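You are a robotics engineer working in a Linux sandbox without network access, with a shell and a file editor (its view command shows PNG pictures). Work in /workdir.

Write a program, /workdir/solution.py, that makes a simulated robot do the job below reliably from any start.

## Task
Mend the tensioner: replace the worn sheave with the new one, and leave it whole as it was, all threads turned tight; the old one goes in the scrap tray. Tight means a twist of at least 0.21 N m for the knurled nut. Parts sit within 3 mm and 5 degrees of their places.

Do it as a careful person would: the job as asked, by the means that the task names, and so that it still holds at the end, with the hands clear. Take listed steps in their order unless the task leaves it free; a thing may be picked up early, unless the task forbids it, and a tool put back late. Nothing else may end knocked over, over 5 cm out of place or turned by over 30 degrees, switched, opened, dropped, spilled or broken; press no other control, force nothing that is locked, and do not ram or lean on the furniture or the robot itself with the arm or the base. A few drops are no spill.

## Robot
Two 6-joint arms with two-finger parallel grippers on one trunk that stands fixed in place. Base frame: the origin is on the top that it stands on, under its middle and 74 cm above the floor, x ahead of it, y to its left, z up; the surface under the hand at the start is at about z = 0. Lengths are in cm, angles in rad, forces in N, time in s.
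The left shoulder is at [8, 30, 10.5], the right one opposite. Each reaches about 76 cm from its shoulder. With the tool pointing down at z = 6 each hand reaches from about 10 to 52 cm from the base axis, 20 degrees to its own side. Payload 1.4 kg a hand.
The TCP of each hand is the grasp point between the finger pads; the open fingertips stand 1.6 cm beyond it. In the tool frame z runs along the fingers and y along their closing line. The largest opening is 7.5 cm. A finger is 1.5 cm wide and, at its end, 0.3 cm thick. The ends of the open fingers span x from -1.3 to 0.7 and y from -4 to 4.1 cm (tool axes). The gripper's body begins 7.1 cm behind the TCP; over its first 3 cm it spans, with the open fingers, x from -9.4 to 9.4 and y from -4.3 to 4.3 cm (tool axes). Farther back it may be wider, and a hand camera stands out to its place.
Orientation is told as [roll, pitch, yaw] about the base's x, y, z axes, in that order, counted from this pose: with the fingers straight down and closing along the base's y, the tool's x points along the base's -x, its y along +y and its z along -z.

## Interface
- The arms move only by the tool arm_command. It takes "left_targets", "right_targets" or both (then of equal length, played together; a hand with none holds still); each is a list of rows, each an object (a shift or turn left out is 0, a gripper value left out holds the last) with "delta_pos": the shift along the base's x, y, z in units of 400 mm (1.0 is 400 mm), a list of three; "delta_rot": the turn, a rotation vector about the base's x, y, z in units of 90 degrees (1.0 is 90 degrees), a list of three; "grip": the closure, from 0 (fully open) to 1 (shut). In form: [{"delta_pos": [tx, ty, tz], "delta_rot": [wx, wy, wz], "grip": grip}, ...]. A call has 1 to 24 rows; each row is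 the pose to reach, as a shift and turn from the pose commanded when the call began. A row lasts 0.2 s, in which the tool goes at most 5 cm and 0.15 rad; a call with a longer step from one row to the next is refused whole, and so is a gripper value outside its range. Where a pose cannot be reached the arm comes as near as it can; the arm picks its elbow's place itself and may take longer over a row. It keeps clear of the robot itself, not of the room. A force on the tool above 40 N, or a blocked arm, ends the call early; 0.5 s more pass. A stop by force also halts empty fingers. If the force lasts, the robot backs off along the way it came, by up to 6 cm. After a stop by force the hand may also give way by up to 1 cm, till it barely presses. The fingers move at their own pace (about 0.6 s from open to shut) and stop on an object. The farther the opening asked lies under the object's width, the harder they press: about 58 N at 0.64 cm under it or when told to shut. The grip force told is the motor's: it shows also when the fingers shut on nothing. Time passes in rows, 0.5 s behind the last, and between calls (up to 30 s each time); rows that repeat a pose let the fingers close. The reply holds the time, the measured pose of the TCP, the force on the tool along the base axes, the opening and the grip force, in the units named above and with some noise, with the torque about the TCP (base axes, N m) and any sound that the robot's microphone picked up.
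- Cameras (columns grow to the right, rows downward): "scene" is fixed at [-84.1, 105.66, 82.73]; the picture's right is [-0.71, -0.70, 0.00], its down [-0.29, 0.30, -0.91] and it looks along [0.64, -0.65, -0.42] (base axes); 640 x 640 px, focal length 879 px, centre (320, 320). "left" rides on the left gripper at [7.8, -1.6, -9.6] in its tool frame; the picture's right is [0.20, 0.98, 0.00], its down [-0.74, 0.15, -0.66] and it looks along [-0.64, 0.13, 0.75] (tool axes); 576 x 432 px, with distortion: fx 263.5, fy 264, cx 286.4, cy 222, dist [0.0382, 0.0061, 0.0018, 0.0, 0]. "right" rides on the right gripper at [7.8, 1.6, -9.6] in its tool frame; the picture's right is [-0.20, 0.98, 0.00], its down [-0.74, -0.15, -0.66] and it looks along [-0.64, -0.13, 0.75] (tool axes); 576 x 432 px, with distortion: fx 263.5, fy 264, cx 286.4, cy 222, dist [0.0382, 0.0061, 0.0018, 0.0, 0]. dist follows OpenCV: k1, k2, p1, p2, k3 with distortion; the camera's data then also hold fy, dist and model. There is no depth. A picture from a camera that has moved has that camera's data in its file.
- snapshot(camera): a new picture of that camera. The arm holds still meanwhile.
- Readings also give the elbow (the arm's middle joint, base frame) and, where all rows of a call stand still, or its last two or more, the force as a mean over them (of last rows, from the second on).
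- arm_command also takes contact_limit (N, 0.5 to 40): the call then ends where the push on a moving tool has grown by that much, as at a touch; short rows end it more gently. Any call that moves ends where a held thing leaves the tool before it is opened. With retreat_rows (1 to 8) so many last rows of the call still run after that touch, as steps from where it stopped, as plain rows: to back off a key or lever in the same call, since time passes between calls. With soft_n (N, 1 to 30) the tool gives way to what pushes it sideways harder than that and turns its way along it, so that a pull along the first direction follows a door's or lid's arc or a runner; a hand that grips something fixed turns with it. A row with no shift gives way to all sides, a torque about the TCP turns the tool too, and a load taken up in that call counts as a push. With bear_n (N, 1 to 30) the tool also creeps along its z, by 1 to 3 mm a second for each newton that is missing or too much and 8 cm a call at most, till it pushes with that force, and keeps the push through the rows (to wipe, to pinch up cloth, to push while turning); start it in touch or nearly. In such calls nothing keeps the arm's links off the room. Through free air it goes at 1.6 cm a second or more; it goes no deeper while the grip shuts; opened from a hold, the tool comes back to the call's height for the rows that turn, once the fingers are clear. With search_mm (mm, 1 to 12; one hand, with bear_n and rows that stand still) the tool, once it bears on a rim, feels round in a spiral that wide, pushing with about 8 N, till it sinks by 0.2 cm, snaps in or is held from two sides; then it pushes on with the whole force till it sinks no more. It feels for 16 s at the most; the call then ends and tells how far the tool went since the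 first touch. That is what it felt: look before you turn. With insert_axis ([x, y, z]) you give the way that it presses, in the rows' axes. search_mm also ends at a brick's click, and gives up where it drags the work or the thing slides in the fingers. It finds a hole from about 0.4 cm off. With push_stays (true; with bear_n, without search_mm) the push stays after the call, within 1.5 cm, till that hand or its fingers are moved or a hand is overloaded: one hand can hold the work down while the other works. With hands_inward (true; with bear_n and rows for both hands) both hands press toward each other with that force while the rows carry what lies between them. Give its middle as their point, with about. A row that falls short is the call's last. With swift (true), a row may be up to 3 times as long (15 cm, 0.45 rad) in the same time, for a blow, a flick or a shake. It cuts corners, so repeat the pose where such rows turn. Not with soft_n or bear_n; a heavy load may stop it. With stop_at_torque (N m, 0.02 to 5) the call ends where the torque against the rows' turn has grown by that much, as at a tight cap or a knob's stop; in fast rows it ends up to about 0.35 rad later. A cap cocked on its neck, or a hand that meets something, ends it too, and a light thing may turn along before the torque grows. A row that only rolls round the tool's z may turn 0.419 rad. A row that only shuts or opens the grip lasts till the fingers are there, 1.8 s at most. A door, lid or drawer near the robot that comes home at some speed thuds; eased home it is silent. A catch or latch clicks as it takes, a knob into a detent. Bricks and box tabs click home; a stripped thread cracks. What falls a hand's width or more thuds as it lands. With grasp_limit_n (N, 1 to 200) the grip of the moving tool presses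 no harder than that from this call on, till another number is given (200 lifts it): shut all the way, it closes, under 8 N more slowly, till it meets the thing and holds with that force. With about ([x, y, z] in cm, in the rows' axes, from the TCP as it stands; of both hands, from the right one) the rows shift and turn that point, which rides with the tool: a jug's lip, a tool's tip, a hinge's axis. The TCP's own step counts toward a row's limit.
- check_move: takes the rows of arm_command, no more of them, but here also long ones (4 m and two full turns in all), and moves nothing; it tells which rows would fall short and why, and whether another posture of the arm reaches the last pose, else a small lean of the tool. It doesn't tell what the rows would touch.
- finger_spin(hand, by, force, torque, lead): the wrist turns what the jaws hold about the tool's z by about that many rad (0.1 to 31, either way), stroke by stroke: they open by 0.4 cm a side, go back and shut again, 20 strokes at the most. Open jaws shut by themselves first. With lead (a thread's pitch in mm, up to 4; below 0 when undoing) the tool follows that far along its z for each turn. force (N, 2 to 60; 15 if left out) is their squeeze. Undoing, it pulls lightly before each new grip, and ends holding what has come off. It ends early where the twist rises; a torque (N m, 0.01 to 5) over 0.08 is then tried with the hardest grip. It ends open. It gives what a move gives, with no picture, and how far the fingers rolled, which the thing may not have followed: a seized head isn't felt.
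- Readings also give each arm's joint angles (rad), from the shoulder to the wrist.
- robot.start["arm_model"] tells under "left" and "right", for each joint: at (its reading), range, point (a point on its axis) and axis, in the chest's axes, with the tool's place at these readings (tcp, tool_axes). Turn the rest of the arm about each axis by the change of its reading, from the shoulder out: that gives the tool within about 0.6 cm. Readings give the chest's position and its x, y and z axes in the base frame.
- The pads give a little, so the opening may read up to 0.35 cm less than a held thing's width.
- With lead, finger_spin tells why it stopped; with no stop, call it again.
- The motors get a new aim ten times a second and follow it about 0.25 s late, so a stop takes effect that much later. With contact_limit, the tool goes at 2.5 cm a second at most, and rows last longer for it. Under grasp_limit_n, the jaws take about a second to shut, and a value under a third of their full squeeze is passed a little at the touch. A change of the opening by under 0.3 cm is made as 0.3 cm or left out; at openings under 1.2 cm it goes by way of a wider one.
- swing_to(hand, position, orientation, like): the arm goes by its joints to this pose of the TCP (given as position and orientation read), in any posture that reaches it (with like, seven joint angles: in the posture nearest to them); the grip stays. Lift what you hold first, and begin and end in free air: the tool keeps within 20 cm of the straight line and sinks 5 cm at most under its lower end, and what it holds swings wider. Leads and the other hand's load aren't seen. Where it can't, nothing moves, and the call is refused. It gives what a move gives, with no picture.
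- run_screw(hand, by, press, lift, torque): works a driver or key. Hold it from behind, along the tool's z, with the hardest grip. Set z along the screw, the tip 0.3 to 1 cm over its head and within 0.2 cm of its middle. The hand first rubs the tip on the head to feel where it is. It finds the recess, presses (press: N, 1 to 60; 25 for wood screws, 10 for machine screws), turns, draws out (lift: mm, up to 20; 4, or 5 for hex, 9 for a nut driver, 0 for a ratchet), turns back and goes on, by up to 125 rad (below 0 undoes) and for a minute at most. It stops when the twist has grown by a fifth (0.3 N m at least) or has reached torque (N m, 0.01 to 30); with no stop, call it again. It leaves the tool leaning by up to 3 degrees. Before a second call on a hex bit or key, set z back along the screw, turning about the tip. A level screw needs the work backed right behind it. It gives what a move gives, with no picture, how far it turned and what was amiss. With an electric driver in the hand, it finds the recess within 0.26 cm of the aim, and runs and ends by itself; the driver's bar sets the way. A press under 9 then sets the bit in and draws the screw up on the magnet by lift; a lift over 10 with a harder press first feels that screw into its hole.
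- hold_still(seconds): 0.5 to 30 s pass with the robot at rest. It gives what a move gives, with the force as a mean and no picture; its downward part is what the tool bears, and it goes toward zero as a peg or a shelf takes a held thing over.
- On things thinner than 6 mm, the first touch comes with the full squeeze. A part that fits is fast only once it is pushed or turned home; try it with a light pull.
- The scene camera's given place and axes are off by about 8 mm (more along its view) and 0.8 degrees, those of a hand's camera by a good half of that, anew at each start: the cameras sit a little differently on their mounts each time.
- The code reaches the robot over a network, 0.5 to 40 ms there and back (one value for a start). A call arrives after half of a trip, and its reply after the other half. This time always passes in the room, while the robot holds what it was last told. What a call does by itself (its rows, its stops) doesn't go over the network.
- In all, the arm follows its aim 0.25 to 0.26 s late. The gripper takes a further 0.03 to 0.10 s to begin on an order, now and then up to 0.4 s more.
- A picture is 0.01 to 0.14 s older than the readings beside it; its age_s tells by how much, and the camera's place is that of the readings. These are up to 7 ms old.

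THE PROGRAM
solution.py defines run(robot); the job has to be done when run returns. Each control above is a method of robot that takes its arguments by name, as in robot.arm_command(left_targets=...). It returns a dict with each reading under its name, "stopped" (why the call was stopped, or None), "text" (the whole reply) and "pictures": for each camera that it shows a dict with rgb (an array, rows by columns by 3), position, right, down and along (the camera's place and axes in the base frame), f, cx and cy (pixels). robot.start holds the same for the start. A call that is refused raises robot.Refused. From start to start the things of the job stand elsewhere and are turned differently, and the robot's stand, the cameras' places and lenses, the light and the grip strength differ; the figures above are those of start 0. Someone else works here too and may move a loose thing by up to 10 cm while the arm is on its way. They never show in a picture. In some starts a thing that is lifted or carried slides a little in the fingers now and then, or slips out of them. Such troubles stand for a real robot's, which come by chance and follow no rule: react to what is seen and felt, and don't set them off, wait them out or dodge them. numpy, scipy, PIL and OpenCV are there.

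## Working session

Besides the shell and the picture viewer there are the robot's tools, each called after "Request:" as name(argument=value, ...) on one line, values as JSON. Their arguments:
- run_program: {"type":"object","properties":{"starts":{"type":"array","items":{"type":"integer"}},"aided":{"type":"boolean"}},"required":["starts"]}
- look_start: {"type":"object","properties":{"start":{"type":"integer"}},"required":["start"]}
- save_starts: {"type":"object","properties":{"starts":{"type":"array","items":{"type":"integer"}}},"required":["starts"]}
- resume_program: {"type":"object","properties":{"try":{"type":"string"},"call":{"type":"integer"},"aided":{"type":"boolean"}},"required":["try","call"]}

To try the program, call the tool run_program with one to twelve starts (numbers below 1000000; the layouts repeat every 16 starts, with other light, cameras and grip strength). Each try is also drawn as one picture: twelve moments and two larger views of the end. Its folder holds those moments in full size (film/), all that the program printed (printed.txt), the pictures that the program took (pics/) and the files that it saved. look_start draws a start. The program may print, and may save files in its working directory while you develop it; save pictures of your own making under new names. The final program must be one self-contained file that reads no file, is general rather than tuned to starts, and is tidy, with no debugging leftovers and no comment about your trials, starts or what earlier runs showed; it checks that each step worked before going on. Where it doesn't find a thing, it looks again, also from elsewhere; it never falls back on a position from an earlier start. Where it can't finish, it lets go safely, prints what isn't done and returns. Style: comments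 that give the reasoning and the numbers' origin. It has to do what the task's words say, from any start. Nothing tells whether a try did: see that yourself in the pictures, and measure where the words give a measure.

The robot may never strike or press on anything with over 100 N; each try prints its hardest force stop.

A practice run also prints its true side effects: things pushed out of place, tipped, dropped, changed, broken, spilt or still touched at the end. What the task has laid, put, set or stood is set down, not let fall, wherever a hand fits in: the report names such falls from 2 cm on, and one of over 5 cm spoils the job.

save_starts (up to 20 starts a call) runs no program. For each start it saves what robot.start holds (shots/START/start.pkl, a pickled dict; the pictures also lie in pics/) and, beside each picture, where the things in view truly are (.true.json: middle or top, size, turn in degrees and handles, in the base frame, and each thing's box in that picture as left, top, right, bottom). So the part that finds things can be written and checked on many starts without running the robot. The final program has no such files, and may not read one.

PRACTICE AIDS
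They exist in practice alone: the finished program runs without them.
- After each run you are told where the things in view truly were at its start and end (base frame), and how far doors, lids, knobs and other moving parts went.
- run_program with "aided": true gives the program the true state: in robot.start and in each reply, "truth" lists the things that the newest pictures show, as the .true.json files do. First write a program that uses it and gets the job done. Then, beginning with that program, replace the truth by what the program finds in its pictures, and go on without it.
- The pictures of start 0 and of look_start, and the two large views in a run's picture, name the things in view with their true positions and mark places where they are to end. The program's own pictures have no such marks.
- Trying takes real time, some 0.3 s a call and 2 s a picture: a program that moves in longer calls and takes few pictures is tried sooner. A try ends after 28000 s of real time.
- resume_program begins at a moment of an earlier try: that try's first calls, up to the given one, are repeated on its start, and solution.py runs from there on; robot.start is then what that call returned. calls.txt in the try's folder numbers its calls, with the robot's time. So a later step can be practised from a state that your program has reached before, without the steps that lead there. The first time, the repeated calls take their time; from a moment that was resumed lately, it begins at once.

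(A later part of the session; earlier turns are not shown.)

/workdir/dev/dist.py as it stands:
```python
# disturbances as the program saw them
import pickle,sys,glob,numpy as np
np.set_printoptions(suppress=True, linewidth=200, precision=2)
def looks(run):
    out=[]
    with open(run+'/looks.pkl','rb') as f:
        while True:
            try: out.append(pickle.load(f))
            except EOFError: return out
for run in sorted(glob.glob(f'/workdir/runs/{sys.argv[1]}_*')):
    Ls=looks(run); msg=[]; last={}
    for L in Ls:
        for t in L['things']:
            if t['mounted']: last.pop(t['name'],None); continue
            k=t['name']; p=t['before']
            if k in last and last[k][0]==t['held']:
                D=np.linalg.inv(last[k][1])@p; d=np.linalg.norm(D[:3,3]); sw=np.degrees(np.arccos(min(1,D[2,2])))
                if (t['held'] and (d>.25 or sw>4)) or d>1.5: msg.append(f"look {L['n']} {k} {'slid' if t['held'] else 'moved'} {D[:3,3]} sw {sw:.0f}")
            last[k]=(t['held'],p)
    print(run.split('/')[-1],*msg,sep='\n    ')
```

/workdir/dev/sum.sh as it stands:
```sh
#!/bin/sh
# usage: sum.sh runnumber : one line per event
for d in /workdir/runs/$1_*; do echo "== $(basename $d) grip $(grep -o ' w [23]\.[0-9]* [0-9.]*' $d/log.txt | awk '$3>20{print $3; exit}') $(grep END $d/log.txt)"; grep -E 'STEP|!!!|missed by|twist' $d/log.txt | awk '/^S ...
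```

Request:
run_program(starts=[1606,2409,3210,4011,4812,5613,6414,7215,8000,8808,99991,123459], aided=true)

```text
start 1606: the program ran to its end; ended at 91 s after 60 calls; force stops 0; side effects: none; picture: runs/032_start1606/film.png
truly, at the start (base frame, cm): sheave middle [30.5, -4.5, 3.0], turned -90.0 degrees; sheave middle [30.5, -15.5, 3.0], turned -90.0 degrees; sheave middle [30.5, -4.5, 6.3], turned -90.0 degrees; shaft spacer middle [30.5, -4.5, 8.0], turned -90.0 degrees; sheave middle [17.6, 12.3, 1.2], turned 13.0 degrees; tie bar middle [30.5, -10.0, 9.0], turned -90.0 degrees; knurled nut middle [30.5, -4.5, 10.2], turned -90.0 degrees; knurled nut middle [30.5, -15.5, 10.2], turned -90.0 degrees; worn sheave middle [30.5, -15.5, 6.3], turned -90.0 degrees; scrap top [23.8, -36.6, 0.4], turned -70.0 degrees; scrap tray middle [23.8, -36.6, 1.6], turned -70.0 degrees; tensioner leaflet middle [52.8, -9.0, 13.3], turned -86.0 degrees; sheave grease tin middle [68.0, 35.0, 3.8], turned -131.0 degrees; repair clipboard middle [63.0, -58.0, 0.6], turned -99.0 degrees
truly, at the end (base frame, cm): sheave middle [30.5, -4.5, 3.0], turned -90.0 degrees; sheave middle [30.5, -15.5, 3.0], turned -90.0 degrees; sheave middle [30.5, -4.5, 6.3], turned -90.0 degrees; shaft spacer middle [30.5, -4.5, 8.0], turned -90.0 degrees; sheave middle [17.6, 12.3, 1.2], turned 13.0 degrees; shaft spacer middle [30.5, -15.5, 8.0], turned -90.0 degrees; tie bar middle [30.5, -10.0, 9.0], turned -90.0 degrees; knurled nut middle [30.5, -4.5, 10.2], turned -90.0 degrees; knurled nut middle [30.5, -15.5, 10.2], turned -90.0 degrees; worn sheave middle [30.5, -15.5, 6.3], turned -90.0 degrees; scrap top [23.8, -36.6, 0.4], turned -70.0 degrees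; scrap tray middle [23.8, -36.6, 1.6], turned -70.0 degrees; tensioner leaflet middle [52.8, -9.0, 13.3], turned -86.0 degrees
Given up: the scrap tray is nowhere to be seen. Not done: find the tensioner; mend it.

start 2409: the program ran to its end; ended at 956 s after 679 calls; force stops 0; side effects: none; picture: runs/032_start2409/film.png
truly, at the start (base frame, cm): sheave middle [30.5, 5.5, 3.0], turned -90.0 degrees; sheave middle [30.5, -5.5, 3.0], turned -90.0 degrees; sheave middle [30.5, 5.5, 6.3], turned -90.0 degrees; shaft spacer middle [30.5, 5.5, 8.0], turned -90.0 degrees; sheave middle [27.8, 22.6, 1.2], turned -116.0 degrees; shaft spacer middle [30.5, -5.5, 8.0], turned -90.0 degrees; tie bar middle [30.5, 0.0, 9.0], turned -90.0 degrees; knurled nut middle [30.5, 5.5, 10.2], turned -90.0 degrees; knurled nut middle [30.5, -5.5, 10.2], turned -90.0 degrees; worn sheave middle [30.5, -5.5, 6.3], turned -90.0 degrees; scrap top [20.1, -23.0, 0.4], turned -84.0 degrees; tensioner leaflet middle [52.3, 9.9, 13.3], turned -89.0 degrees; scrap tray middle [20.1, -23.0, 1.6], turned -84.0 degrees; repair clipboard middle [63.0, -48.0, 0.6], turned -99.0 degrees; sheave grease tin middle [68.0, 45.0, 3.8], turned -131.0 degrees
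truly, at the end (base frame, cm): sheave middle [30.5, 5.5, 3.0], turned -90.0 degrees; sheave middle [30.5, -5.5, 3.0], turned -90.0 degrees; sheave middle [30.5, 5.5, 6.3], turned -90.0 degrees; shaft spacer middle [30.5, 5.5, 8.0], turned -90.0 degrees; sheave middle [30.5, -5.5, 6.3], turned 126.0 degrees; shaft spacer middle [30.5, -5.5, 8.0], turned -90.0 degrees; tie bar middle [30.4, -0.1, 9.0], turned -90.0 degrees; knurled nut middle [30.5, 5.5, 10.2], turned -180.0 degrees; knurled nut middle [30.5, -5.5, 10.2], turned 179.0 degrees; worn sheave middle [20.0, -22.6, 1.6], turned -46.0 degrees; scrap top [20.1, -23.0, 0.4], turned -84.0 degrees; scrap tray middle [20.1, -23.0, 1.6], turned -84.0 degrees; tensioner leaflet middle [52.3, 9.9, 13.3], turned -89.0 degrees; repair clipboard middle [63.0, -48.0, 0.6], turned -99.0 degrees
Trying again: the left arm stopped: stopped in row 9 (left hand): the held thing left the tool; the commanded pose is now the measured one.

start 3210: the program ran to its end; ended at 356 s after 232 calls; force stops 0; side effects: none; picture: runs/032_start3210/film.png
truly, at the start (base frame, cm): sheave middle [30.5, 5.5, 3.0], turned -90.0 degrees; sheave middle [30.5, -5.5, 3.0], turned -90.0 degrees; sheave middle [30.5, 5.5, 6.3], turned -90.0 degrees; shaft spacer middle [30.5, 5.5, 8.0], turned -90.0 degrees; sheave middle [34.1, 23.8, 1.2], turned -172.0 degrees; tie bar middle [30.5, 0.0, 9.0], turned -90.0 degrees; knurled nut middle [30.5, 5.5, 10.2], turned -90.0 degrees; knurled nut middle [30.5, -5.5, 10.2], turned -90.0 degrees; worn sheave middle [30.5, -5.5, 6.3], turned -90.0 degrees; scrap top [28.1, -22.9, 0.4], turned -77.0 degrees; scrap tray middle [28.1, -22.9, 1.6], turned -77.0 degrees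; tensioner leaflet middle [56.3, -9.9, 13.3], turned -74.0 degrees; repair clipboard middle [63.0, -48.0, 0.6], turned -99.0 degrees; sheave grease tin middle [68.0, 45.0, 3.8], turned -131.0 degrees
truly, at the end (base frame, cm): sheave middle [30.5, 5.5, 3.0], turned -90.0 degrees; sheave middle [30.5, -5.5, 3.0], turned -90.0 degrees; sheave middle [30.5, 5.5, 6.3], turned -90.0 degrees; shaft spacer middle [30.5, 5.5, 8.0], turned -90.0 degrees; sheave middle [34.1, 23.8, 1.2], turned -172.0 degrees; shaft spacer middle [30.5, -5.5, 8.0], turned -90.0 degrees; tie bar middle [22.4, -5.4, 0.5], turned -89.0 degrees; knurled nut middle [19.8, 14.6, 0.7], turned -160.0 degrees; knurled nut middle [19.4, -11.2, 0.7], turned -142.0 degrees; worn sheave middle [30.5, -5.5, 6.3], turned -90.0 degrees; scrap top [28.1, -22.9, 0.4], turned -77.0 degrees; scrap tray middle [28.1, -22.9, 1.6], turned -77.0 degrees; tensioner leaflet middle [56.3, -9.9, 13.3], turned -74.0 degrees; sheave grease tin middle [68.0, 45.0, 3.8], turned -131.0 degrees
Trying again: the right arm stopped: stopped in row 7 (right hand): the held thing left the tool; the commanded pose is now the measured one.
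Trying again: no hand can get at the tie bar.
Trying again: no hand can get at the tie bar.
Trying again: no hand can get at the tie bar.
Trying again: no hand can get at the tie bar.
Trying again: no hand can get at the tie bar.
Trying again: no hand can get at the tie bar.
Trying again: no hand can get at the tie bar.
Given up: the tie bar could not be put on the bench. Not done: put the tie bar on the bench; put the right upper spacer on the bench; put the worn sheave in the scrap tray; put the new sheave on the tensioner; put the right upper spacer on the tensioner; put the tie bar on the tensioner; put the left nut on the tensioner; put the right nut on the tensioner.

start 4011: the program ran to its end; ended at 936 s after 623 calls; force stops 0; side effects: none; picture: runs/032_start4011/film.png
truly, at the start (base frame, cm): sheave middle [30.5, 10.5, 3.0], turned -90.0 degrees; sheave middle [30.5, -0.5, 3.0], turned -90.0 degrees; sheave middle [30.5, 10.5, 6.3], turned -90.0 degrees; shaft spacer middle [30.5, 10.5, 8.0], turned -90.0 degrees; sheave middle [33.4, 31.2, 1.2], turned 11.0 degrees; shaft spacer middle [30.5, -0.5, 8.0], turned -90.0 degrees; tie bar middle [30.5, 5.0, 9.0], turned -90.0 degrees; knurled nut middle [30.5, 10.5, 10.2], turned -90.0 degrees; knurled nut middle [30.5, -0.5, 10.2], turned -90.0 degrees; worn sheave middle [30.5, -0.5, 6.3], turned -90.0 degrees; scrap top [24.9, -21.8, 0.4], turned -67.0 degrees; scrap tray middle [24.9, -21.8, 1.6], turned -67.0 degrees; repair clipboard middle [63.0, -43.0, 0.6], turned -99.0 degrees; tensioner leaflet middle [52.5, -1.4, 13.3], turned -107.0 degrees; sheave grease tin middle [68.0, 50.0, 3.8], turned -131.0 degrees
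truly, at the end (base frame, cm): sheave middle [30.5, 10.5, 3.0], turned -90.0 degrees; sheave middle [30.5, -0.5, 3.0], turned -90.0 degrees; sheave middle [30.5, 10.5, 6.3], turned -90.0 degrees; shaft spacer middle [30.5, 10.5, 8.0], turned -90.0 degrees; sheave middle [30.5, -0.5, 6.3], turned -43.0 degrees; shaft spacer middle [30.5, -0.5, 8.0], turned -89.0 degrees; tie bar middle [30.4, 5.0, 9.0], turned -90.0 degrees; knurled nut middle [30.5, 10.5, 10.2], turned -178.0 degrees; knurled nut middle [30.5, -0.5, 10.2], turned 179.0 degrees; worn sheave middle [25.1, -21.8, 1.6], turned -119.0 degrees; scrap top [25.0, -21.8, 0.4], turned -67.0 degrees; scrap tray middle [25.0, -21.8, 1.6], turned -67.0 degrees; repair clipboard middle [63.0, -43.0, 0.6], turned -99.0 degrees; sheave grease tin middle [68.0, 50.0, 3.8], turned -131.0 degrees

start 4812: the program ran to its end; ended at 914 s after 670 calls; force stops 0; side effects: none; picture: runs/032_start4812/film.png
truly, at the start (base frame, cm): sheave middle [30.5, -4.5, 3.0], turned -90.0 degrees; sheave middle [30.5, -15.5, 3.0], turned -90.0 degrees; sheave middle [30.5, -4.5, 6.3], turned -90.0 degrees; shaft spacer middle [30.5, -4.5, 8.0], turned -90.0 degrees; sheave middle [30.3, 13.3, 1.2], turned -125.0 degrees; tie bar middle [30.5, -10.0, 9.0], turned -90.0 degrees; knurled nut middle [30.5, -4.5, 10.2], turned -90.0 degrees; knurled nut middle [30.5, -15.5, 10.2], turned -90.0 degrees; worn sheave middle [30.5, -15.5, 6.3], turned -90.0 degrees; scrap top [27.9, -33.2, 0.4], turned -114.0 degrees; scrap tray middle [27.9, -33.2, 1.6], turned -114.0 degrees; sheave grease tin middle [68.0, 35.0, 3.8], turned -131.0 degrees; tensioner leaflet middle [52.9, -1.1, 13.3], turned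 -83.0 degrees; repair clipboard middle [63.0, -58.0, 0.6], turned -99.0 degrees
truly, at the end (base frame, cm): sheave middle [30.5, -4.5, 3.0], turned -90.0 degrees; sheave middle [30.5, -15.5, 3.0], turned -90.0 degrees; sheave middle [30.5, -4.5, 6.3], turned -90.0 degrees; shaft spacer middle [30.5, -4.5, 8.0], turned -90.0 degrees; sheave middle [30.5, -15.5, 6.3], turned 149.0 degrees; shaft spacer middle [30.5, -15.5, 8.0], turned -86.0 degrees; tie bar middle [30.5, -10.1, 9.0], turned -90.0 degrees; knurled nut middle [30.5, -4.5, 10.2], turned 176.0 degrees; knurled nut middle [30.5, -15.5, 10.2], turned 159.0 degrees; worn sheave middle [28.0, -33.3, 1.6], turned -125.0 degrees; scrap top [27.9, -33.2, 0.4], turned -114.0 degrees; scrap tray middle [27.9, -33.2, 1.6], turned -114.0 degrees; sheave grease tin middle [68.0, 35.0, 3.8], turned -131.0 degrees
Trying again: the fingers missed the right upper spacer.

start 5613: the program ran to its end; ended at 910 s after 655 calls; force stops 0; side effects: none; picture: runs/032_start5613/film.png
truly, at the start (base frame, cm): sheave middle [30.5, 15.5, 3.0], turned -90.0 degrees; sheave middle [30.5, 4.5, 3.0], turned -90.0 degrees; sheave middle [30.5, 15.5, 6.3], turned -90.0 degrees; sheave middle [25.9, 34.1, 1.2], turned 127.0 degrees; tie bar middle [30.5, 10.0, 9.0], turned -90.0 degrees; knurled nut middle [30.5, 15.5, 10.2], turned -90.0 degrees; knurled nut middle [30.5, 4.5, 10.2], turned -90.0 degrees; worn sheave middle [30.5, 4.5, 6.3], turned -90.0 degrees; scrap top [36.6, -11.0, 0.4], turned -76.0 degrees; scrap tray middle [36.6, -11.0, 1.6], turned -76.0 degrees; repair clipboard middle [63.0, -38.0, 0.6], turned -99.0 degrees; tensioner leaflet middle [59.8, 8.1, 13.3],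 turned -85.0 degrees; sheave grease tin middle [68.0, 55.0, 3.8], turned -131.0 degrees
truly, at the end (base frame, cm): sheave middle [30.5, 15.5, 3.0], turned -90.0 degrees; sheave middle [30.5, 4.5, 3.0], turned -90.0 degrees; sheave middle [30.5, 15.5, 6.3], turned -90.0 degrees; shaft spacer middle [30.5, 15.5, 8.0], turned -90.0 degrees; sheave middle [30.5, 4.5, 6.3], turned 70.0 degrees; shaft spacer middle [30.5, 4.5, 8.0], turned -90.0 degrees; tie bar middle [30.4, 10.0, 9.0], turned -90.0 degrees; knurled nut middle [30.5, 15.5, 10.2], turned -28.0 degrees; knurled nut middle [30.5, 4.5, 10.2], turned 179.0 degrees; worn sheave middle [36.5, -11.1, 1.6], turned -113.0 degrees; scrap top [36.6, -11.0, 0.4], turned -76.0 degrees; scrap tray middle [36.6, -11.0, 1.6], turned -76.0 degrees; repair clipboard middle [63.0, -38.0, 0.6], turned -99.0 degrees

start 6414: the program ran to its end; ended at 919 s after 653 calls; force stops 0; side effects: none; picture: runs/032_start6414/film.png
truly, at the start (base frame, cm): sheave middle [30.5, 15.5, 3.0], turned -90.0 degrees; sheave middle [30.5, 4.5, 3.0], turned -90.0 degrees; sheave middle [30.5, 15.5, 6.3], turned -90.0 degrees; shaft spacer middle [30.5, 15.5, 8.0], turned -90.0 degrees; sheave middle [21.3, 35.4, 1.2], turned -24.0 degrees; shaft spacer middle [30.5, 4.5, 8.0], turned -90.0 degrees; tie bar middle [30.5, 10.0, 9.0], turned -90.0 degrees; knurled nut middle [30.5, 15.5, 10.2], turned -90.0 degrees; knurled nut middle [30.5, 4.5, 10.2], turned -90.0 degrees; worn sheave middle [30.5, 4.5, 6.3], turned -90.0 degrees; scrap tray middle [30.4, -18.9, 1.6], turned -84.0 degrees; tensioner leaflet middle [56.0, 20.1, 13.3], turned -83.0 degrees; repair clipboard middle [63.0, -38.0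, 0.6], turned -99.0 degrees
truly, at the end (base frame, cm): sheave middle [30.5, 15.5, 3.0], turned -90.0 degrees; sheave middle [30.5, 4.5, 3.0], turned -90.0 degrees; sheave middle [30.5, 15.5, 6.3], turned -90.0 degrees; shaft spacer middle [30.5, 15.5, 8.0], turned -90.0 degrees; sheave middle [30.5, 4.5, 6.3], turned -152.0 degrees; shaft spacer middle [30.5, 4.5, 8.0], turned -70.0 degrees; tie bar middle [30.5, 10.0, 9.0], turned -90.0 degrees; knurled nut middle [30.5, 15.5, 10.2], turned -30.0 degrees; knurled nut middle [30.5, 4.5, 10.2], turned 176.0 degrees; worn sheave middle [30.4, -18.8, 1.6], turned -90.0 degrees; scrap top [30.4, -18.9, 0.4], turned -84.0 degrees; scrap tray middle [30.4, -18.9, 1.6], turned -84.0 degrees; tensioner leaflet middle [56.0, 20.1, 13.3], turned -83.0 degrees; repair clipboard middle [63.0, -38.0, 0.6], turned -99.0 degrees

start 7215: the program ran to its end; ended at 884 s after 614 calls; force stops 0; side effects: none; picture: runs/032_start7215/film.png
truly, at the start (base frame, cm): sheave middle [30.5, 15.5, 3.0], turned -90.0 degrees; sheave middle [30.5, 4.5, 3.0], turned -90.0 degrees; sheave middle [30.5, 15.5, 6.3], turned -90.0 degrees; sheave middle [34.7, 33.9, 1.2], turned -110.0 degrees; shaft spacer middle [30.5, 4.5, 8.0], turned -90.0 degrees; tie bar middle [30.5, 10.0, 9.0], turned -90.0 degrees; knurled nut middle [30.5, 15.5, 10.2], turned -90.0 degrees; knurled nut middle [30.5, 4.5, 10.2], turned -90.0 degrees; worn sheave middle [30.5, 4.5, 6.3], turned -90.0 degrees; scrap top [17.4, -11.1, 0.4], turned -79.0 degrees; repair clipboard middle [63.0, -38.0, 0.6], turned -99.0 degrees; scrap tray middle [17.4, -11.1, 1.6], turned -79.0 degrees; tensioner leaflet middle [60.7, 5.0,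 13.3], turned -94.0 degrees; sheave grease tin middle [68.0, 55.0, 3.8], turned -131.0 degrees
truly, at the end (base frame, cm): sheave middle [30.5, 15.5, 3.0], turned -90.0 degrees; sheave middle [30.5, 4.5, 3.0], turned -90.0 degrees; sheave middle [30.5, 15.5, 6.3], turned -90.0 degrees; shaft spacer middle [30.5, 15.5, 8.0], turned -90.0 degrees; sheave middle [30.5, 4.5, 6.3], turned -164.0 degrees; shaft spacer middle [30.5, 4.5, 8.0], turned -89.0 degrees; tie bar middle [30.4, 10.0, 9.0], turned -90.0 degrees; knurled nut middle [30.5, 15.5, 10.2], turned -29.0 degrees; knurled nut middle [30.5, 4.5, 10.2], turned -180.0 degrees; worn sheave middle [17.4, -11.2, 1.6], turned -120.0 degrees; scrap top [17.4, -11.1, 0.4], turned -79.0 degrees; scrap tray middle [17.4, -11.1, 1.6], turned -79.0 degrees; repair clipboard middle [63.0, -38.0, 0.6], turned -99.0 degrees

start 8000: the program ran to its end; ended at 895 s after 622 calls; force stops 0; side effects: none; picture: runs/032_start8000/film.png
truly, at the start (base frame, cm): sheave middle [25.5, 10.5, 3.0], turned -90.0 degrees; sheave middle [25.5, -0.5, 3.0], turned -90.0 degrees; sheave middle [25.5, 10.5, 6.3], turned -90.0 degrees; shaft spacer middle [25.5, 10.5, 8.0], turned -90.0 degrees; sheave middle [23.2, 32.9, 1.2], turned 83.0 degrees; shaft spacer middle [25.5, -0.5, 8.0], turned -90.0 degrees; tie bar middle [25.5, 5.0, 9.0], turned -90.0 degrees; knurled nut middle [25.5, 10.5, 10.2], turned -90.0 degrees; knurled nut middle [25.5, -0.5, 10.2], turned -90.0 degrees; worn sheave middle [25.5, -0.5, 6.3], turned -90.0 degrees; scrap top [21.2, -21.8, 0.4], turned -73.0 degrees; scrap tray middle [21.2, -21.8, 1.6], turned -73.0 degrees; repair clipboard middle [58.0, -43.0, 0.6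], turned -99.0 degrees; tensioner leaflet middle [53.3, 1.0, 13.3], turned -78.0 degrees
truly, at the end (base frame, cm): sheave middle [25.5, 10.5, 3.0], turned -90.0 degrees; sheave middle [25.5, -0.5, 3.0], turned -90.0 degrees; sheave middle [25.5, 10.5, 6.3], turned -90.0 degrees; shaft spacer middle [25.5, 10.5, 8.0], turned -90.0 degrees; sheave middle [25.5, -0.5, 6.3], turned -44.0 degrees; shaft spacer middle [25.5, -0.5, 8.0], turned -94.0 degrees; tie bar middle [25.5, 5.0, 9.0], turned -90.0 degrees; knurled nut middle [25.5, 10.5, 10.2], turned -180.0 degrees; knurled nut middle [25.5, -0.5, 10.2], turned -173.0 degrees; worn sheave middle [21.1, -21.6, 1.6], turned -60.0 degrees; scrap top [21.2, -21.8, 0.4], turned -73.0 degrees; scrap tray middle [21.2, -21.8, 1.6], turned -73.0 degrees; repair clipboard middle [58.0, -43.0, 0.6], turned -99.0 degrees

start 8808: the program ran to its end; ended at 869 s after 620 calls; force stops 0; side effects: none; picture: runs/032_start8808/film.png
truly, at the start (base frame, cm): sheave middle [30.5, -4.5, 3.0], turned -90.0 degrees; sheave middle [30.5, -15.5, 3.0], turned -90.0 degrees; sheave middle [30.5, -4.5, 6.3], turned -90.0 degrees; sheave middle [13.3, 10.5, 1.2], turned -22.0 degrees; tie bar middle [30.5, -10.0, 9.0], turned -90.0 degrees; knurled nut middle [30.5, -4.5, 10.2], turned -90.0 degrees; knurled nut middle [30.5, -15.5, 10.2], turned -90.0 degrees; worn sheave middle [30.5, -15.5, 6.3], turned -90.0 degrees; scrap top [22.8, -36.3, 0.4], turned -81.0 degrees; scrap tray middle [22.8, -36.3, 1.6], turned -81.0 degrees; tensioner leaflet middle [60.0, -14.9, 13.3], turned -102.0 degrees; sheave grease tin middle [68.0, 35.0, 3.8], turned -131.0 degrees; repair clipboard middle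 [63.0, -58.0, 0.6], turned -99.0 degrees
truly, at the end (base frame, cm): sheave middle [30.5, -4.5, 3.0], turned -90.0 degrees; sheave middle [30.5, -15.5, 3.0], turned -90.0 degrees; sheave middle [30.5, -4.5, 6.3], turned -90.0 degrees; sheave middle [30.5, -15.5, 6.3], turned -72.0 degrees; tie bar middle [30.4, -10.0, 9.0], turned -90.0 degrees; knurled nut middle [30.5, -4.5, 10.2], turned 178.0 degrees; knurled nut middle [30.5, -15.5, 10.2], turned 160.0 degrees; worn sheave middle [22.9, -36.3, 1.6], turned -81.0 degrees; scrap top [22.8, -36.3, 0.4], turned -81.0 degrees; scrap tray middle [22.8, -36.3, 1.6], turned -81.0 degrees; tensioner leaflet middle [60.0, -14.9, 13.3], turned -102.0 degrees; sheave grease tin middle [68.0, 35.0, 3.8], turned -131.0 degrees

start 99991: the program ran to its end; ended at 929 s after 653 calls; force stops 0; side effects: none; picture: runs/032_start99991/film.png
truly, at the start (base frame, cm): sheave middle [30.5, 15.5, 3.0], turned -90.0 degrees; sheave middle [30.5, 4.5, 3.0], turned -90.0 degrees; sheave middle [30.5, 15.5, 6.3], turned -90.0 degrees; shaft spacer middle [30.5, 15.5, 8.0], turned -90.0 degrees; sheave middle [28.9, 33.1, 1.2], turned 111.0 degrees; shaft spacer middle [30.5, 4.5, 8.0], turned -90.0 degrees; tie bar middle [30.5, 10.0, 9.0], turned -90.0 degrees; knurled nut middle [30.5, 15.5, 10.2], turned -90.0 degrees; knurled nut middle [30.5, 4.5, 10.2], turned -90.0 degrees; worn sheave middle [30.5, 4.5, 6.3], turned -90.0 degrees; scrap top [27.6, -11.7, 0.4], turned -102.0 degrees; tensioner leaflet middle [53.6, 21.3, 13.3], turned -100.0 degrees; scrap tray middle [27.6, -11.7, 1.6], turned -102.0 degrees; repair clipboard middle [63.0, -38.0, 0.6], turned -99.0 degrees; sheave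 grease tin middle [68.0, 55.0, 3.8], turned -131.0 degrees
truly, at the end (base frame, cm): sheave middle [30.5, 15.5, 3.0], turned -90.0 degrees; sheave middle [30.5, 4.5, 3.0], turned -90.0 degrees; sheave middle [30.5, 15.5, 6.3], turned -90.0 degrees; shaft spacer middle [30.5, 15.5, 8.0], turned -90.0 degrees; sheave middle [30.5, 4.5, 6.3], turned 58.0 degrees; shaft spacer middle [30.5, 4.5, 8.0], turned -86.0 degrees; tie bar middle [30.4, 9.9, 9.0], turned -90.0 degrees; knurled nut middle [30.5, 15.5, 10.2], turned -31.0 degrees; knurled nut middle [30.5, 4.5, 10.2], turned 180.0 degrees; worn sheave middle [27.7, -11.7, 1.6], turned -107.0 degrees; scrap top [27.6, -11.7, 0.4], turned -102.0 degrees; scrap tray middle [27.6, -11.7, 1.6], turned -102.0 degrees; tensioner leaflet middle [53.6, 21.3, 13.3], turned -100.0 degrees; repair clipboard middle [63.0, -38.0, 0.6], turned -99.0 degrees
Trying again: the left arm stopped: stopped in row 8 (left hand): the held thing left the tool; the commanded pose is now the measured one.

start 123459: the program ran to its end; ended at 901 s after 644 calls; force stops 0; side effects: none; picture: runs/032_start123459/film.png
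truly, at the start (base frame, cm): sheave middle [25.5, -4.5, 3.0], turned -90.0 degrees; sheave middle [25.5, -15.5, 3.0], turned -90.0 degrees; sheave middle [25.5, -4.5, 6.3], turned -90.0 degrees; sheave middle [14.2, 18.3, 1.2], turned -4.0 degrees; tie bar middle [25.5, -10.0, 9.0], turned -90.0 degrees; knurled nut middle [25.5, -4.5, 10.2], turned -90.0 degrees; knurled nut middle [25.5, -15.5, 10.2], turned -90.0 degrees; worn sheave middle [25.5, -15.5, 6.3], turned -90.0 degrees; scrap top [37.9, -32.0, 0.4], turned -93.0 degrees; scrap tray middle [37.9, -32.0, 1.6], turned -93.0 degrees; sheave grease tin middle [63.0, 35.0, 3.8], turned -131.0 degrees; tensioner leaflet middle [59.6, -7.3, 13.3], turned -90.0 degrees; repair clipboard middle [58.0, -58.0, 0.6], turned -99.0 degrees
truly, at the end (base frame, cm): sheave middle [25.5, -4.5, 3.0], turned -90.0 degrees; sheave middle [25.5, -15.5, 3.0], turned -90.0 degrees; shaft spacer middle [25.5, -15.5, 4.7], turned -90.0 degrees; sheave middle [25.5, -4.5, 6.3], turned -90.0 degrees; sheave middle [25.5, -15.5, 6.3], turned -126.0 degrees; shaft spacer middle [25.5, -15.5, 8.0], turned -90.0 degrees; tie bar middle [25.4, -10.0, 9.0], turned -90.0 degrees; knurled nut middle [25.5, -4.5, 10.2], turned -176.0 degrees; knurled nut middle [25.5, -15.5, 10.2], turned 167.0 degrees; worn sheave middle [38.3, -32.1, 1.6], turned -129.0 degrees; scrap top [37.9, -32.0, 0.4], turned -93.0 degrees; scrap tray middle [37.9, -32.0, 1.6], turned -93.0 degrees; repair clipboard middle [58.0, -58.0, 0.6], turned -99.0 degrees
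Trying again: the scrap tray is not where it was.
```

```bash
cd /workdir; sh dev/sum.sh 032 | grep -v 'no hand can' | cut -c1-150; python dev/dist.py 032
```

```text
== 032_start123459 grip 52.9 END real 565 cpu 55
  @worn sheave in the scrap tray call 263
     !!! Trying again: the scrap tray is not where it was.
  @right upper spacer on the tensioner call 368
            missed by [-0.06 -0.03 -0.    0.    0.   -0.  ]
  @right nut on the tensioner call 536
            missed by [ 0.13  0.16 -0.    0.01 -0.01  0.  ]
  twists 0.06 0.2 0.29 0.35 0.44 0.5 0.17 0.19 0.29 0.41 0.48 f=0.04
== 032_start1606 grip  END real 79 cpu 14
     !!! Given up: the scrap tray is nowhere to be seen. Not done: find the tensioner; mend it.
  twists f=
== 032_start2409 grip 50.9 END real 576 cpu 48
  @right upper spacer on the tensioner call 362
            missed by [-0.02 -0.01 -0.    0.   -0.    0.  ]
            missed by [ 0.07  0.13 -0.    0.   -0.    0.  ]
  @tie bar on the tensioner call 409
     !!! Trying again: the left arm stopped: stopped in row 9 (left hand): the held thing left the tool; the commanded pose is now the measured one.
            missed by [ 0.04 -0.   -0.   -0.   -0.01  0.  ]
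  twists 0.2 0.28 0.27 0.39 0.45 0.53 0.18 0.31 0.3 0.4 0.46 0.51 f=0.05
== 032_start3210 grip 57.2 END real 218 cpu 18
  @tie bar on the bench call 215
     !!! Trying again: the right arm stopped: stopped in row 7 (right hand): the held thing left the tool; the commanded pose is now the measured one.
     !!! Given up: the tie bar could not be put on the bench. Not done: put the tie bar on the bench; put the right upper spacer on the bench; put the
  twists f=
== 032_start4011 grip 51.1 END real 568 cpu 55
  twists 0.18 0.31 0.37 0.43 0.45 0.29 0.3 0.36 0.42 0.45 0.59 f=0.06
== 032_start4812 grip 52.9 END real 558 cpu 41
  @right upper spacer on the bench call 236
     !!! Trying again: the fingers missed the right upper spacer.
  @right upper spacer on the tensioner call 363
            missed by [-0.06 -0.04 -0.   -0.    0.    0.  ]
  @right nut on the tensioner call 555
            missed by [ 0.22  0.14 -0.   -0.    0.01 -0.  ]
  twists 0.16 0.21 0.3 0.34 0.49 0.54 0.18 0.26 0.34 0.41 0.46 f=0.05
== 032_start5613 grip 56.1 END real 544 cpu 37
  twists 0.2 0.36 0.33 0.27 0.43 0.53 0.2 0.29 0.38 0.36 0.62 f=0.04
== 032_start6414 grip 54.1 END real 553 cpu 41
  @new sheave on the tensioner call 306
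            missed by [ 0.05  0.05 -0.   -0.    0.   -0.  ]
            missed by [ 0.19 -0.1  -0.   -0.   -0.   -0.  ]
            missed by [-0.09  0.12 -0.    0.    0.   -0.  ]
  twists 0.21 0.25 0.38 0.49 0.28 0.33 0.28 0.43 0.54 f=0.06
== 032_start7215 grip 58.2 END real 541 cpu 43
  twists 0.21 0.27 0.34 0.42 0.44 0.2 0.31 0.36 0.6 f=0.06
== 032_start8000 grip 58.5 END real 538 cpu 37
  twists 0.16 0.26 0.32 0.38 0.46 0.18 0.25 0.34 0.37 0.46 0.52 f=0.05
== 032_start8808 grip 54.3 END real 535 cpu 37
  twists 0.18 0.23 0.31 0.33 0.41 0.5 0.16 0.26 0.27 0.37 0.47 0.52 f=0.04
== 032_start99991 grip 53.9 END real 571 cpu 38
  @tie bar on the tensioner call 385
     !!! Trying again: the left arm stopped: stopped in row 8 (left hand): the held thing left the tool; the commanded pose is now the measured one.
  twists 0.16 0.26 0.31 0.43 0.46 0.22 0.25 0.35 0.51 f=0.04
032_start123459
032_start1606
032_start2409
    look 83 tie bar slid [ 0.02 -0.   -0.43] sw 1
    look 172 tie bar slid [ 0.01  0.   -0.28] sw 0
032_start3210
032_start4011
032_start4812
    look 48 right nut slid [0.2  0.   0.15] sw 2
032_start5613
032_start6414
032_start7215
032_start8000
032_start8808
    look 20 scrap tray moved [-1.77  0.38 -0.  ] sw 0
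032_start99991
```

```bash
cd /workdir; cat > dev/ctx.sh <<'EOF'
#!/bin/sh
# ctx.sh run pattern before after : log round an event, without the per-thing details
grep -m${5:-1} -B$3 -A$4 -e "$2" /workdir/runs/$1/log.txt | sed -E 's/ surprise.* sd / sd /; s/\| [a-z ]*[0-9]+\/[0-9]+ \[[^]]*\]( yaw [-0-9.]+)? *(\||$)/|/g; s/\| [a-z ]*[0-9]+\/[0-9]+ \[[^]]*\]( yaw [-0-9.]+)? *(\||$)/|/g; s/\|+ *$//; s/ +/ /g; s/; the commanded.*//' | cut -c1-${W:-220}
EOF
for r in 032_start2409 032_start3210 032_start99991; do echo "=== $r"; sh dev/ctx.sh $r '!!!' 7 12; done
```

```text
=== 032_start2409
 look 152 [415] l pos [15.91 10.21 8.06] sd 0.04 153/193 | left nut 48/50 [19.85 15.95 -0. ] | right upper spacer 0/0 [30.75 -5. 7.53] | left upper spacer 0/0 [31.05 5.99 7.53]
 [416] t=571.8 l pos [15.97 10.33 3.96] spin 0 lag [ 0.15 -0.17 0.23] [-0.6 0. -0.4] F [-0.8 -0.5 0.8] w 4.63 0.0 
 look 153 [417] l pos [15.91 10.28 3.95] sd 0.04 114/136 | left nut 57/60 [19.88 15.92 -0. ] | right upper spacer 0/0 [30.75 -5. 7.53] | left upper spacer 0/0 [31.05 5.99 7.53]
 [418] t=573.7 l pos [15.83 10.25 1.78] spin 0 lag [ 0.1 -0.28 0.24] [-0.4 0.1 -0.4] F [-0.4 0.4 0.9] w 4.63 0.0 
 look 154 [419] l pos [15.88 10.27 1.81] sd 0.04 85/101 | left nut 44/68 [19.89 15.94 -0. ] | right upper spacer 0/0 [30.75 -5. 7.53] | left upper spacer 0/0 [31.05 5.99 7.53]
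 [420] t=574.9 l pos [15.82 10.31 1.79] spin 0 lag [ 0.06 -0.24 0.21] [-0.4 0.1 -0.5] F [ 1.1 -1.6 1.1] w 2.93 50.8 
 [421] t=577.5 l pos [15.82 10.36 6.37] spin 0 lag [-0.11 -0.1 -7.62] [ 0.2 0.1 -0.1] F [-0.1 -1. 1.3] w 0.0 39.5 stopped in row 9 (left hand): the held thing left the tool
!!! Trying again: the left arm stopped: stopped in row 9 (left hand): the held thing left the tool
 [422] t=579.2 l pos [15.79 10.39 13.61] spin 0 lag [-0.05 0.04 -0.09] [ 0.2 0.1 -0. ] F [ 0.1 0.5 -1.3] w 0.0 39.3 
 [423] t=580.4 l pos [14.31 13.43 15.01] spin 0 lag [ 0.15 -0.23 0.01] [-0. -0.2 -0.1] F [ 1.7 -4.7 3.2] w 0.0 38.8 
 truth: tie bar [15.5, 9.4, 0.5] y-61.0 t0
 look 155 [424] l pos [14.28 13.41 14.96] sd 0.07 125/135 | right lower sheave 0/0 [30.75 -5. 1.83] | left lower sheave 38/38 [31.05 6.01 1.83] 
 spot 156 tie bar [16. 10.5 0. ] -> [16.21 10.26 -0. ] yaw 117 85/85
 spot 157 tie bar [14.5 13.5 0. ] -> [14.53 13.51 -0. ] yaw 117 62/75
 spot 158 tie bar [17.5 7.5 0. ] -> [17.35 8.06 0. ] yaw 117 59/73
 spot 159 tie bar [53. -4.5 0. ] -> [52.61 -4.76 -0. ] yaw 109 5/36
 spot 160 scrap tray [ 16.5 -19.5 0. ] -> [ 16.24 -22.65 0. ] yaw 103 19/46
 spot 161 scrap tray [ 16.5 -19. 0. ] -> [ 16.85 -21.76 0. ] yaw 14 19/46
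 [425] t=582.4 l pos [15.88 10.76 13.85] spin 0 lag [-0.21 0.25 -0.12] [ 0.3 0.3 -0. ] F [-3.2 0.7 -0.6] w 4.56 0.1 
 [426] t=584.1 l pos [15.99 10.52 8.05] spin 0 lag [-0.08 0.02 0.28] [-0.2 -0. -0. ] F [-0.3 -0.1 1.3] w 4.56 0.1 
=== 032_start3210
 [226] t=349.3 r pos [30.61 -0.87 10.29] spin 40 lag [-0.24 0.03 -0.18] [-0.3 0.3 0.3] F [1.9 2.1 1.5] w 4.48 0.1 
 look 67 [227] r pos [30.64 -0.89 10.3 ] sd 0.03 379/393 | right nut 0/0 [ 20.22 -11.86 -0. ] | worn sheave 67/71 [30.62 -6.11 5.16] | left upper sheave 20/22 [30.65 4.88 5.16] 
 [228] t=350.4 r pos [30.68 -0.93 10.31] spin 40 lag [-0.2 -0.02 -0.17] [-0.4 0.5 0.2] F [2.2 4.3 0.2] w 2.93 57.5 
 [229] t=352.3 r pos [30.54 -0.99 13.79] spin 40 lag [-0.15 -0.06 -0.23] [-0.3 0.3 0.2] F [-5.5 -5.2 -5.3] w 2.93 56.5 
 truth: tie bar [30.4, -0.1, 12.5] y-90.0 t0
 look 68 [230] r pos [30.57 -1.05 13.79] sd 0.05 159/160 | tie bar 110/110 [30.57 -0.79 12. ] ax [0. 0.5] in [-0.02 -0. 1.81] yaw 89.8 | left nut 30/30 [20.02 13.88 -0. ] | right upper spacer 0/0 [30.6 -6.13 7.53] | left
 [231] t=354.8 r pos [18.78 -7.43 13.94] spin 15 lag [ 4.8 2.92 -0.04] [0.4 0.3 6.8] F [ 0.2 0.2 -0.4] w 0.0 39.2 stopped in row 7 (right hand): the held thing left the tool
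!!! Trying again: the right arm stopped: stopped in row 7 (right hand): the held thing left the tool
 [232] t=356.1 r pos [ 16.88 -10.47 14.99] spin 0 lag [-0. 0.19 -0.01] [0.2 0.1 0.5] F [1.4 5.6 3.9] w 0.0 39.3 
 truth: tie bar [22.4, -5.4, 0.5] y-89.0 t180; knurled nut [19.4, -11.2, 0.7] y-142.0 t0
 look 69 [233] r pos [ 16.93 -10.53 14.9 ] sd 0.06 177/199 | left nut 28/28 [19.98 13.9 -0. ] | right upper spacer 6/6 [30.59 -6.11 7.53] | left upper spacer 0/0 [30.64 4.87 7.53]
 spot 70 tie bar [22.5 -6. 0. ] -> [22.46 -6.02 -0. ] yaw 91 48/48
 spot 71 tie bar [22. -3. 0.] -> [22.42 -3. 0. ] yaw 91 26/48
 spot 72 tie bar [22.5 -9. 0. ] -> [22.48 -7.94 0. ] yaw 91 27/52
 spot 73 tie bar [22. 0. 0.] -> [22.38 -0.29 0. ] yaw 91 20/54
!!! Trying again: no hand can get at the tie bar.
!!! Trying again: no hand can get at the tie bar.
!!! Trying again: no hand can get at the tie bar.
!!! Trying again: no hand can get at the tie bar.
!!! Trying again: no hand can get at the tie bar.
=== 032_start99991
 look 123 [390] l pos [11.45 12.2 8.09] sd 0.05 153/175 | right nut 29/30 [19.92 13.92 -0. ] | worn sheave 0/0 [ 27.96 -12.2 0.4 ] | left upper sheave 19/22 [30.38 15.2 5.17] 
 [391] t=530.6 l pos [11.77 12.2 3.88] spin 31 lag [-0.21 -0.02 0.16] [-0.3 0.3 0.3] F [-0.3 0.2 1.4] w 4.56 0.1 
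 look 124 [392] l pos [11.71 12.15 3.86] sd 0.05 99/114 | right nut 12/14 [19.89 13.93 -0. ] | worn sheave 0/0 [ 27.96 -12.2 0.4 ] | left upper sheave 0/0 [30.35 15.2 5.16] 
 [393] t=532.2 l pos [11.79 12.26 1.8 ] spin 30 lag [-0.19 0.07 0.17] [-0.1 0.2 0.3] F [0.5 0.9 1. ] w 4.56 0.2 
 look 125 [394] l pos [11.77 12.26 1.78] sd 0.06 76/89 | right nut 7/7 [20.02 13.93 -0. ] | worn sheave 0/0 [ 27.96 -12.2 0.4 ] | left upper sheave 0/0 [30.35 15.2 5.16] 
 [395] t=533.3 l pos [11.83 12.3 1.77] spin 30 lag [-0.14 0.1 0.16] [0. 0.1 0.3] F [ 0. -1. 0.8] w 2.92 53.5 
 [396] t=535.8 l pos [11.86 12.36 6.05] spin 30 lag [-0.01 0.05 -7.93] [ 0. -0.1 -0.3] F [ 0.3 -0.4 0.5] w 0.0 41.7 stopped in row 8 (left hand): the held thing left the tool
!!! Trying again: the left arm stopped: stopped in row 8 (left hand): the held thing left the tool
 [397] t=537.7 l pos [11.87 12.35 13.64] spin 30 lag [ 0.01 -0.01 -0.06] [-0.1 -0. 0.1] F [-0.2 0.5 -2. ] w 0.0 41.7 
 [398] t=539.4 l pos [11.2 14.8 15.01] spin 0 lag [ 0.03 -0.06 0.01] [ 0.1 -0.3 0.5] F [ 0.2 0.8 -0.1] w 0.0 42.2 
 truth: tie bar [11.7, 12.5, 0.5] y-38.0 t0
 look 126 [399] l pos [11.21 14.83 14.98] sd 0.06 198/227 | left nut 37/37 [17.86 21.72 -0. ] | right upper spacer 5/7 [30.53 4.21 7.53] | left upper spacer 4/5 [30.35 15.21 7.53]
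 spot 127 tie bar [11.5 12. 0. ] -> [11.64 11.89 -0. ] yaw 143 86/86
 spot 128 tie bar [14. 10. 0.] -> [13.61 10.39 -0. ] yaw 143 60/78
 spot 129 tie bar [ 9. 14. 0.] -> [ 9.65 13.39 -0. ] yaw 143 65/79
 spot 130 tie bar [16.5 8. 0. ] -> [16.12 8.49 -0. ] yaw 143 42/66
 [400] t=542.1 l pos [11.28 12.05 14. ] spin 36 lag [-0.13 0. 0.04] [-0.2 0.4 -0.4] F [ 0. -0.6 0.3] w 4.64 0.1 
 [401] t=543.8 l pos [11.29 12.08 8. ] spin 36 lag [-0.13 0.04 0.24] [-0.3 0.4 -0.3] F [ 0. -1.1 1.1] w 4.64 0.1 
 look 131 [402] l pos [11.22 12.01 7.99] sd 0.05 141/167 | right nut 23/24 [19.89 13.93 -0. ] | worn sheave 0/0 [ 27.96 -12.2 0.4 ] | left upper sheave 18/19 [30.36 15.21 5.16] 
 [403] t=545.9 l pos [11.52 12.11 3.75] spin 36 lag [-0.09 0.11 0.04] [-0. 0.1 0.1] F [-4.3 3. -2.4] w 4.64 0.1 
```

```bash
cd /workdir; grep 'spot.*tray' runs/032_start1606/log.txt | awk '{split($NF,a,"/"); if(a[1]>22) print}' | head -20; echo; sh dev/ctx.sh 032_start4812 '!!!' 9 3; echo; grep -B8 -A6 '!!!' runs/032_start123459/log.txt | sed -E 's/surprise.*sd [0-9.]+//; s/\| (tie bar|right|left|new sheave)[^|]*//g' | cut -c1-200
```

```text
  spot 19 scrap tray [ 27. -37.   0.] -> [ 25.79 -37.88  -0.  ] yaw 116 38/71
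  spot 24 scrap tray [ 26.5 -38.    0. ] -> [ 25.77 -37.92  -0.  ] yaw 117 73/140
  spot 25 scrap tray [ 26.5 -37.5   0. ] -> [ 26.45 -36.98  -0.  ] yaw 25 43/140
  spot 26 scrap tray [ 23.  -30.5   0. ] -> [ 22.81 -31.13  -0.  ] yaw 114 24/112
  spot 30 scrap tray [ 27. -37.   0.] -> [ 25.8  -37.86  -0.  ] yaw 116 37/70
  spot 35 scrap tray [ 26.5 -38.    0. ] -> [ 25.98 -38.03  -0.  ] yaw 115 79/139
  spot 36 scrap tray [ 26.5 -37.5   0. ] -> [ 26.48 -36.98  -0.  ] yaw 25 43/140
  spot 40 scrap tray [ 27.  -38.5   0. ] -> [ 27.16 -37.85  -0.  ] yaw 25 30/80
  spot 41 scrap tray [ 27.  -38.5   0. ] -> [ 25.82 -37.64  -0.  ] yaw 115 51/82

 [239] t=352.0 r pos [ 30.99 -16.7 14.15] spin 1 lag [ 0.1 -0.21 0.16] [-0.3 -0.2 0.1] F [-2.5 -0.5 -1. ] w 4.34 0.1 
 look 83 [240] r pos [ 30.94 -16.65 14.16] sd 0.03 344/357 | right nut 0/0 [ 18.11 -23.95 -0. ] | worn sheave 95/100 [ 31.1 -16.3 5.16] | left upper sheave 56/56 [30.64 -5.3 5.16] 
 [241] t=353.7 r pos [ 30.78 -16.35 11.5 ] spin -1 lag [-0.05 -0.03 0.05] [-0.3 -0. -0.2] F [6.9 1.9 2.8] w 4.34 0.1 
 look 84 [242] r pos [ 30.8 -16.46 11.47] sd 0.03 378/391 | right nut 0/0 [ 18.11 -23.95 -0. ] | worn sheave 97/99 [ 31.08 -16.3 5.16] | left upper sheave 63/63 [30.63 -5.27 5.16] 
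 [243] t=355.4 r pos [ 30.87 -16.42 9.49] spin 0 lag [-0.07 -0.07 0.22] [-0.1 -0.1 -0.5] F [ 0.6 -0.6 0.8] w 4.34 0.1 
 [244] t=356.3 r pos [ 30.86 -16.44 9.2 ] spin 0 lag [-0.08 -0.06 0.12] [-0.1 -0.2 -0.7] F [0.1 0.1 0.7] w 4.34 0.0 
 look 85 [245] r pos [ 30.78 -16.48 9.18] sd 0.02 353/388 | right nut 0/0 [ 18.11 -23.95 -0. ] | worn sheave 104/109 [ 31.06 -16.29 5.16] | left upper sheave 36/39 [30.61 -5.29 5.16] 
 [246] t=357.4 r pos [ 30.83 -16.41 9.12] spin 0 lag [-0.04 -0.03 0.07] [-0.1 -0.1 -0.5] F [-1. -1.2 -0.1] w 3.22 53.3 
 [247] t=358.1 r pos [ 30.85 -16.45 9.09] spin 1 lag [-0.02 -0.06 0.04] [-0.1 -0.2 -0.1] F [3.9 1.7 2.1] w 4.3 0.0 
!!! Trying again: the fingers missed the right upper spacer.
 [248] t=359.6 r pos [ 30.72 -16.47 13.29] spin 0 lag [-0.13 -0.02 -0.41] [-0.1 0.2 -0.1] F [ 0.8 -0.3 -0.9] w 4.3 0.1 
 [249] t=360.6 r pos [ 30.72 -16.45 13.82] spin 0 lag [-0.14 0. -0.16] [-0.1 0.1 0. ] F [-0.2 0.5 -0.3] w 4.3 0.0 
 look 86 [250] r pos [ 30.74 -16.48 13.82] sd 0.03 355/362 | right nut 0/0 [ 18.11 -23.95 -0. ] | worn sheave 101/101 [ 31.07 -16.31 5.16] | left upper sheave 59/59 [30.64 -5.31 5.16] 

   [276] t=388.3 r pos [ 39.06 -31.75  15.12] spin 0 lag [ 0.1   0.06 -0.13] [ 0.1 -0.2  0.3] F [-4.4  0.1 -2.9] w 3.44 52.5   
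   [277] t=389.8 r pos [ 38.89 -31.77   9.4 ] spin 0 lag [-0.08  0.03 -0.05] [0.1 0.5 0.1] F [-2.1  0.2 -0.5] w 3.44 53.0   
      truth: worn sheave [38.1, -32.0, 7.3] y-129.0 t1
  look 101 [278] r pos [ 38.96 -31.81   9.37]  0/0 | scrap tray 48/127 [ 39.33 -31.83  -0.  ] yaw 88.9 | worn sheave 153/160 [ 39.16 -31.81   6.3 ] ax [ 0.5 -0.1] in [ 0.18 -0.    3.06] 
  spot 102 scrap tray [ 39. -32.   0.] -> [ 39.33 -31.83   0.  ] yaw 89 48/128
  spot 103 scrap tray [ 37.  -31.5   0. ] -> [ 37.05 -31.93  -0.  ] yaw 32 6/92
  spot 104 scrap tray [ 37.  -33.5   0. ] -> [ 36.55 -33.39   0.  ] yaw 147 5/74
  spot 105 scrap tray [ 38. -23.   0.] -> [ 36.8  -22.84  -0.  ] yaw 19 11/59
!!! Trying again: the scrap tray is not where it was.
   [279] t=391.9 r pos [ 38.94 -31.78  15.13] spin 0 lag [-0.02  0.03 -0.13] [ 0. -0. -0.] F [-2.8  0.3 -2.7] w 3.44 53.6   
   [280] t=393.0 r pos [ 35.28 -31.64  14.81] spin 0 lag [ 0.08 -0.05 -0.19] [ 0.   0.2 -0.2] F [ 2.5 -1.1  0.4] w 3.44 52.7   
      truth: worn sheave [34.4, -31.9, 12.8] y-129.0 t3
  look 106 [281] r pos [ 35.25 -31.67  14.8 ]  2/4 | worn sheave 166/169 [ 35.37 -31.68  11.73] ax [2.1 0.1] in [ 0.18 -0.    3.07] 
  spot 107 scrap tray [ 36.  -31.5   0. ] -> [ 36.23 -31.77  -0.  ] yaw 89 14/86
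  spot 108 scrap tray [ 36.  -30.5   0. ] -> [ 35.84 -30.57   0.  ] yaw 34 13/75
```

```bash
cd /workdir; python - <<'EOF'
import cv2,numpy as np
a=cv2.imread('runs/032_start1606/fit/024_spot.jpg'); b=cv2.imread('runs/032_start123459/fit/102_spot.jpg')
cv2.imwrite('pics/m.png',np.hstack([a,b]))
EOF
```

```text
(no output)
```

View /workdir/pics/m.png

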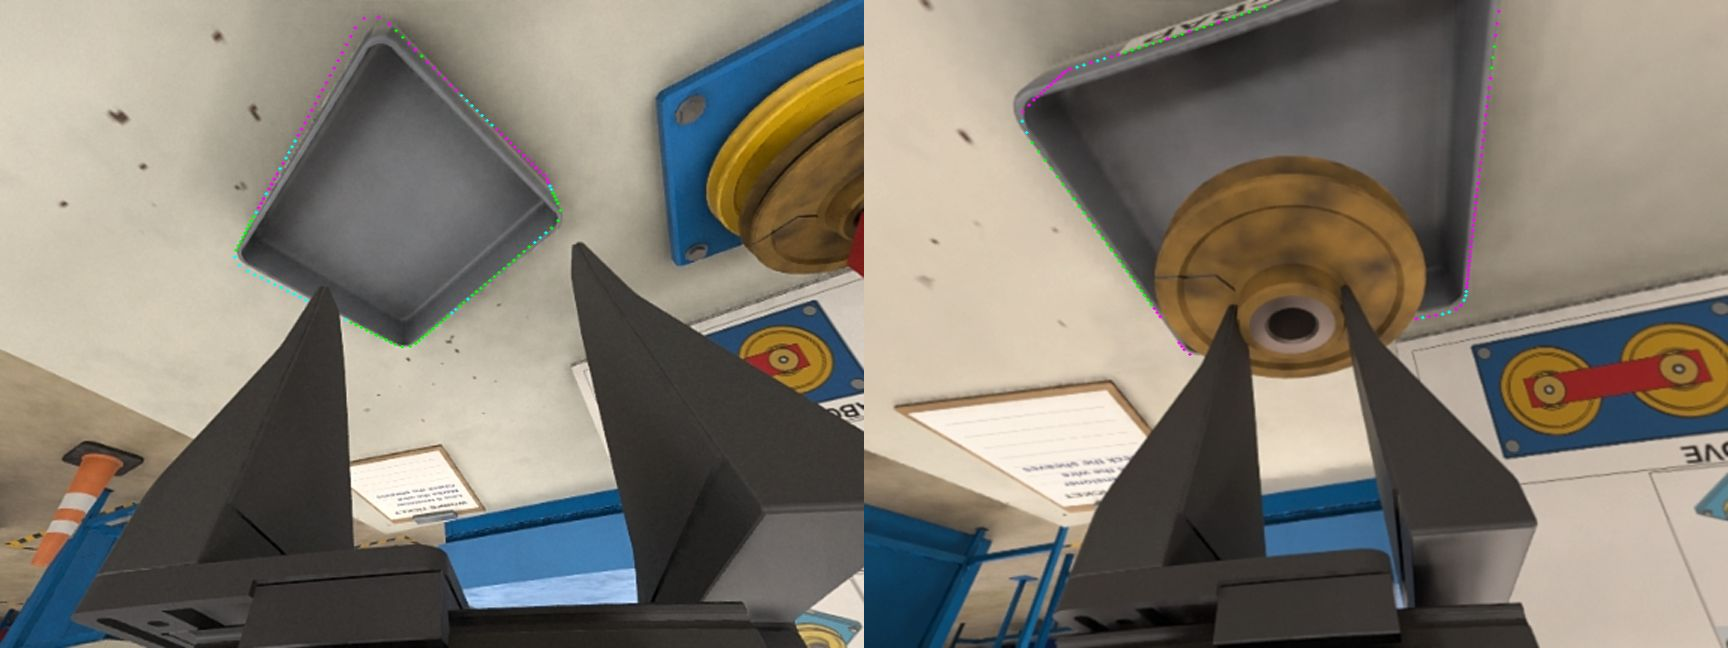

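```bash
cd /workdir; ls runs/032_start3210/pics | tail -3; python - <<'EOF'
import cv2,numpy as np,glob
f=sorted(glob.glob('runs/032_start3210/pics/*.png'),key=lambda f:int(f.split('/')[-1].split('_')[0]))
a=cv2.imread(f[-1]); b=cv2.imread(f[-2])
cv2.imwrite('pics/m.png',cv2.resize(np.hstack([b,a]),None,fx=1.4,fy=1.4,interpolation=cv2.INTER_CUBIC))
EOF
```

```text
265_right.png
268_right.json
268_right.png
```

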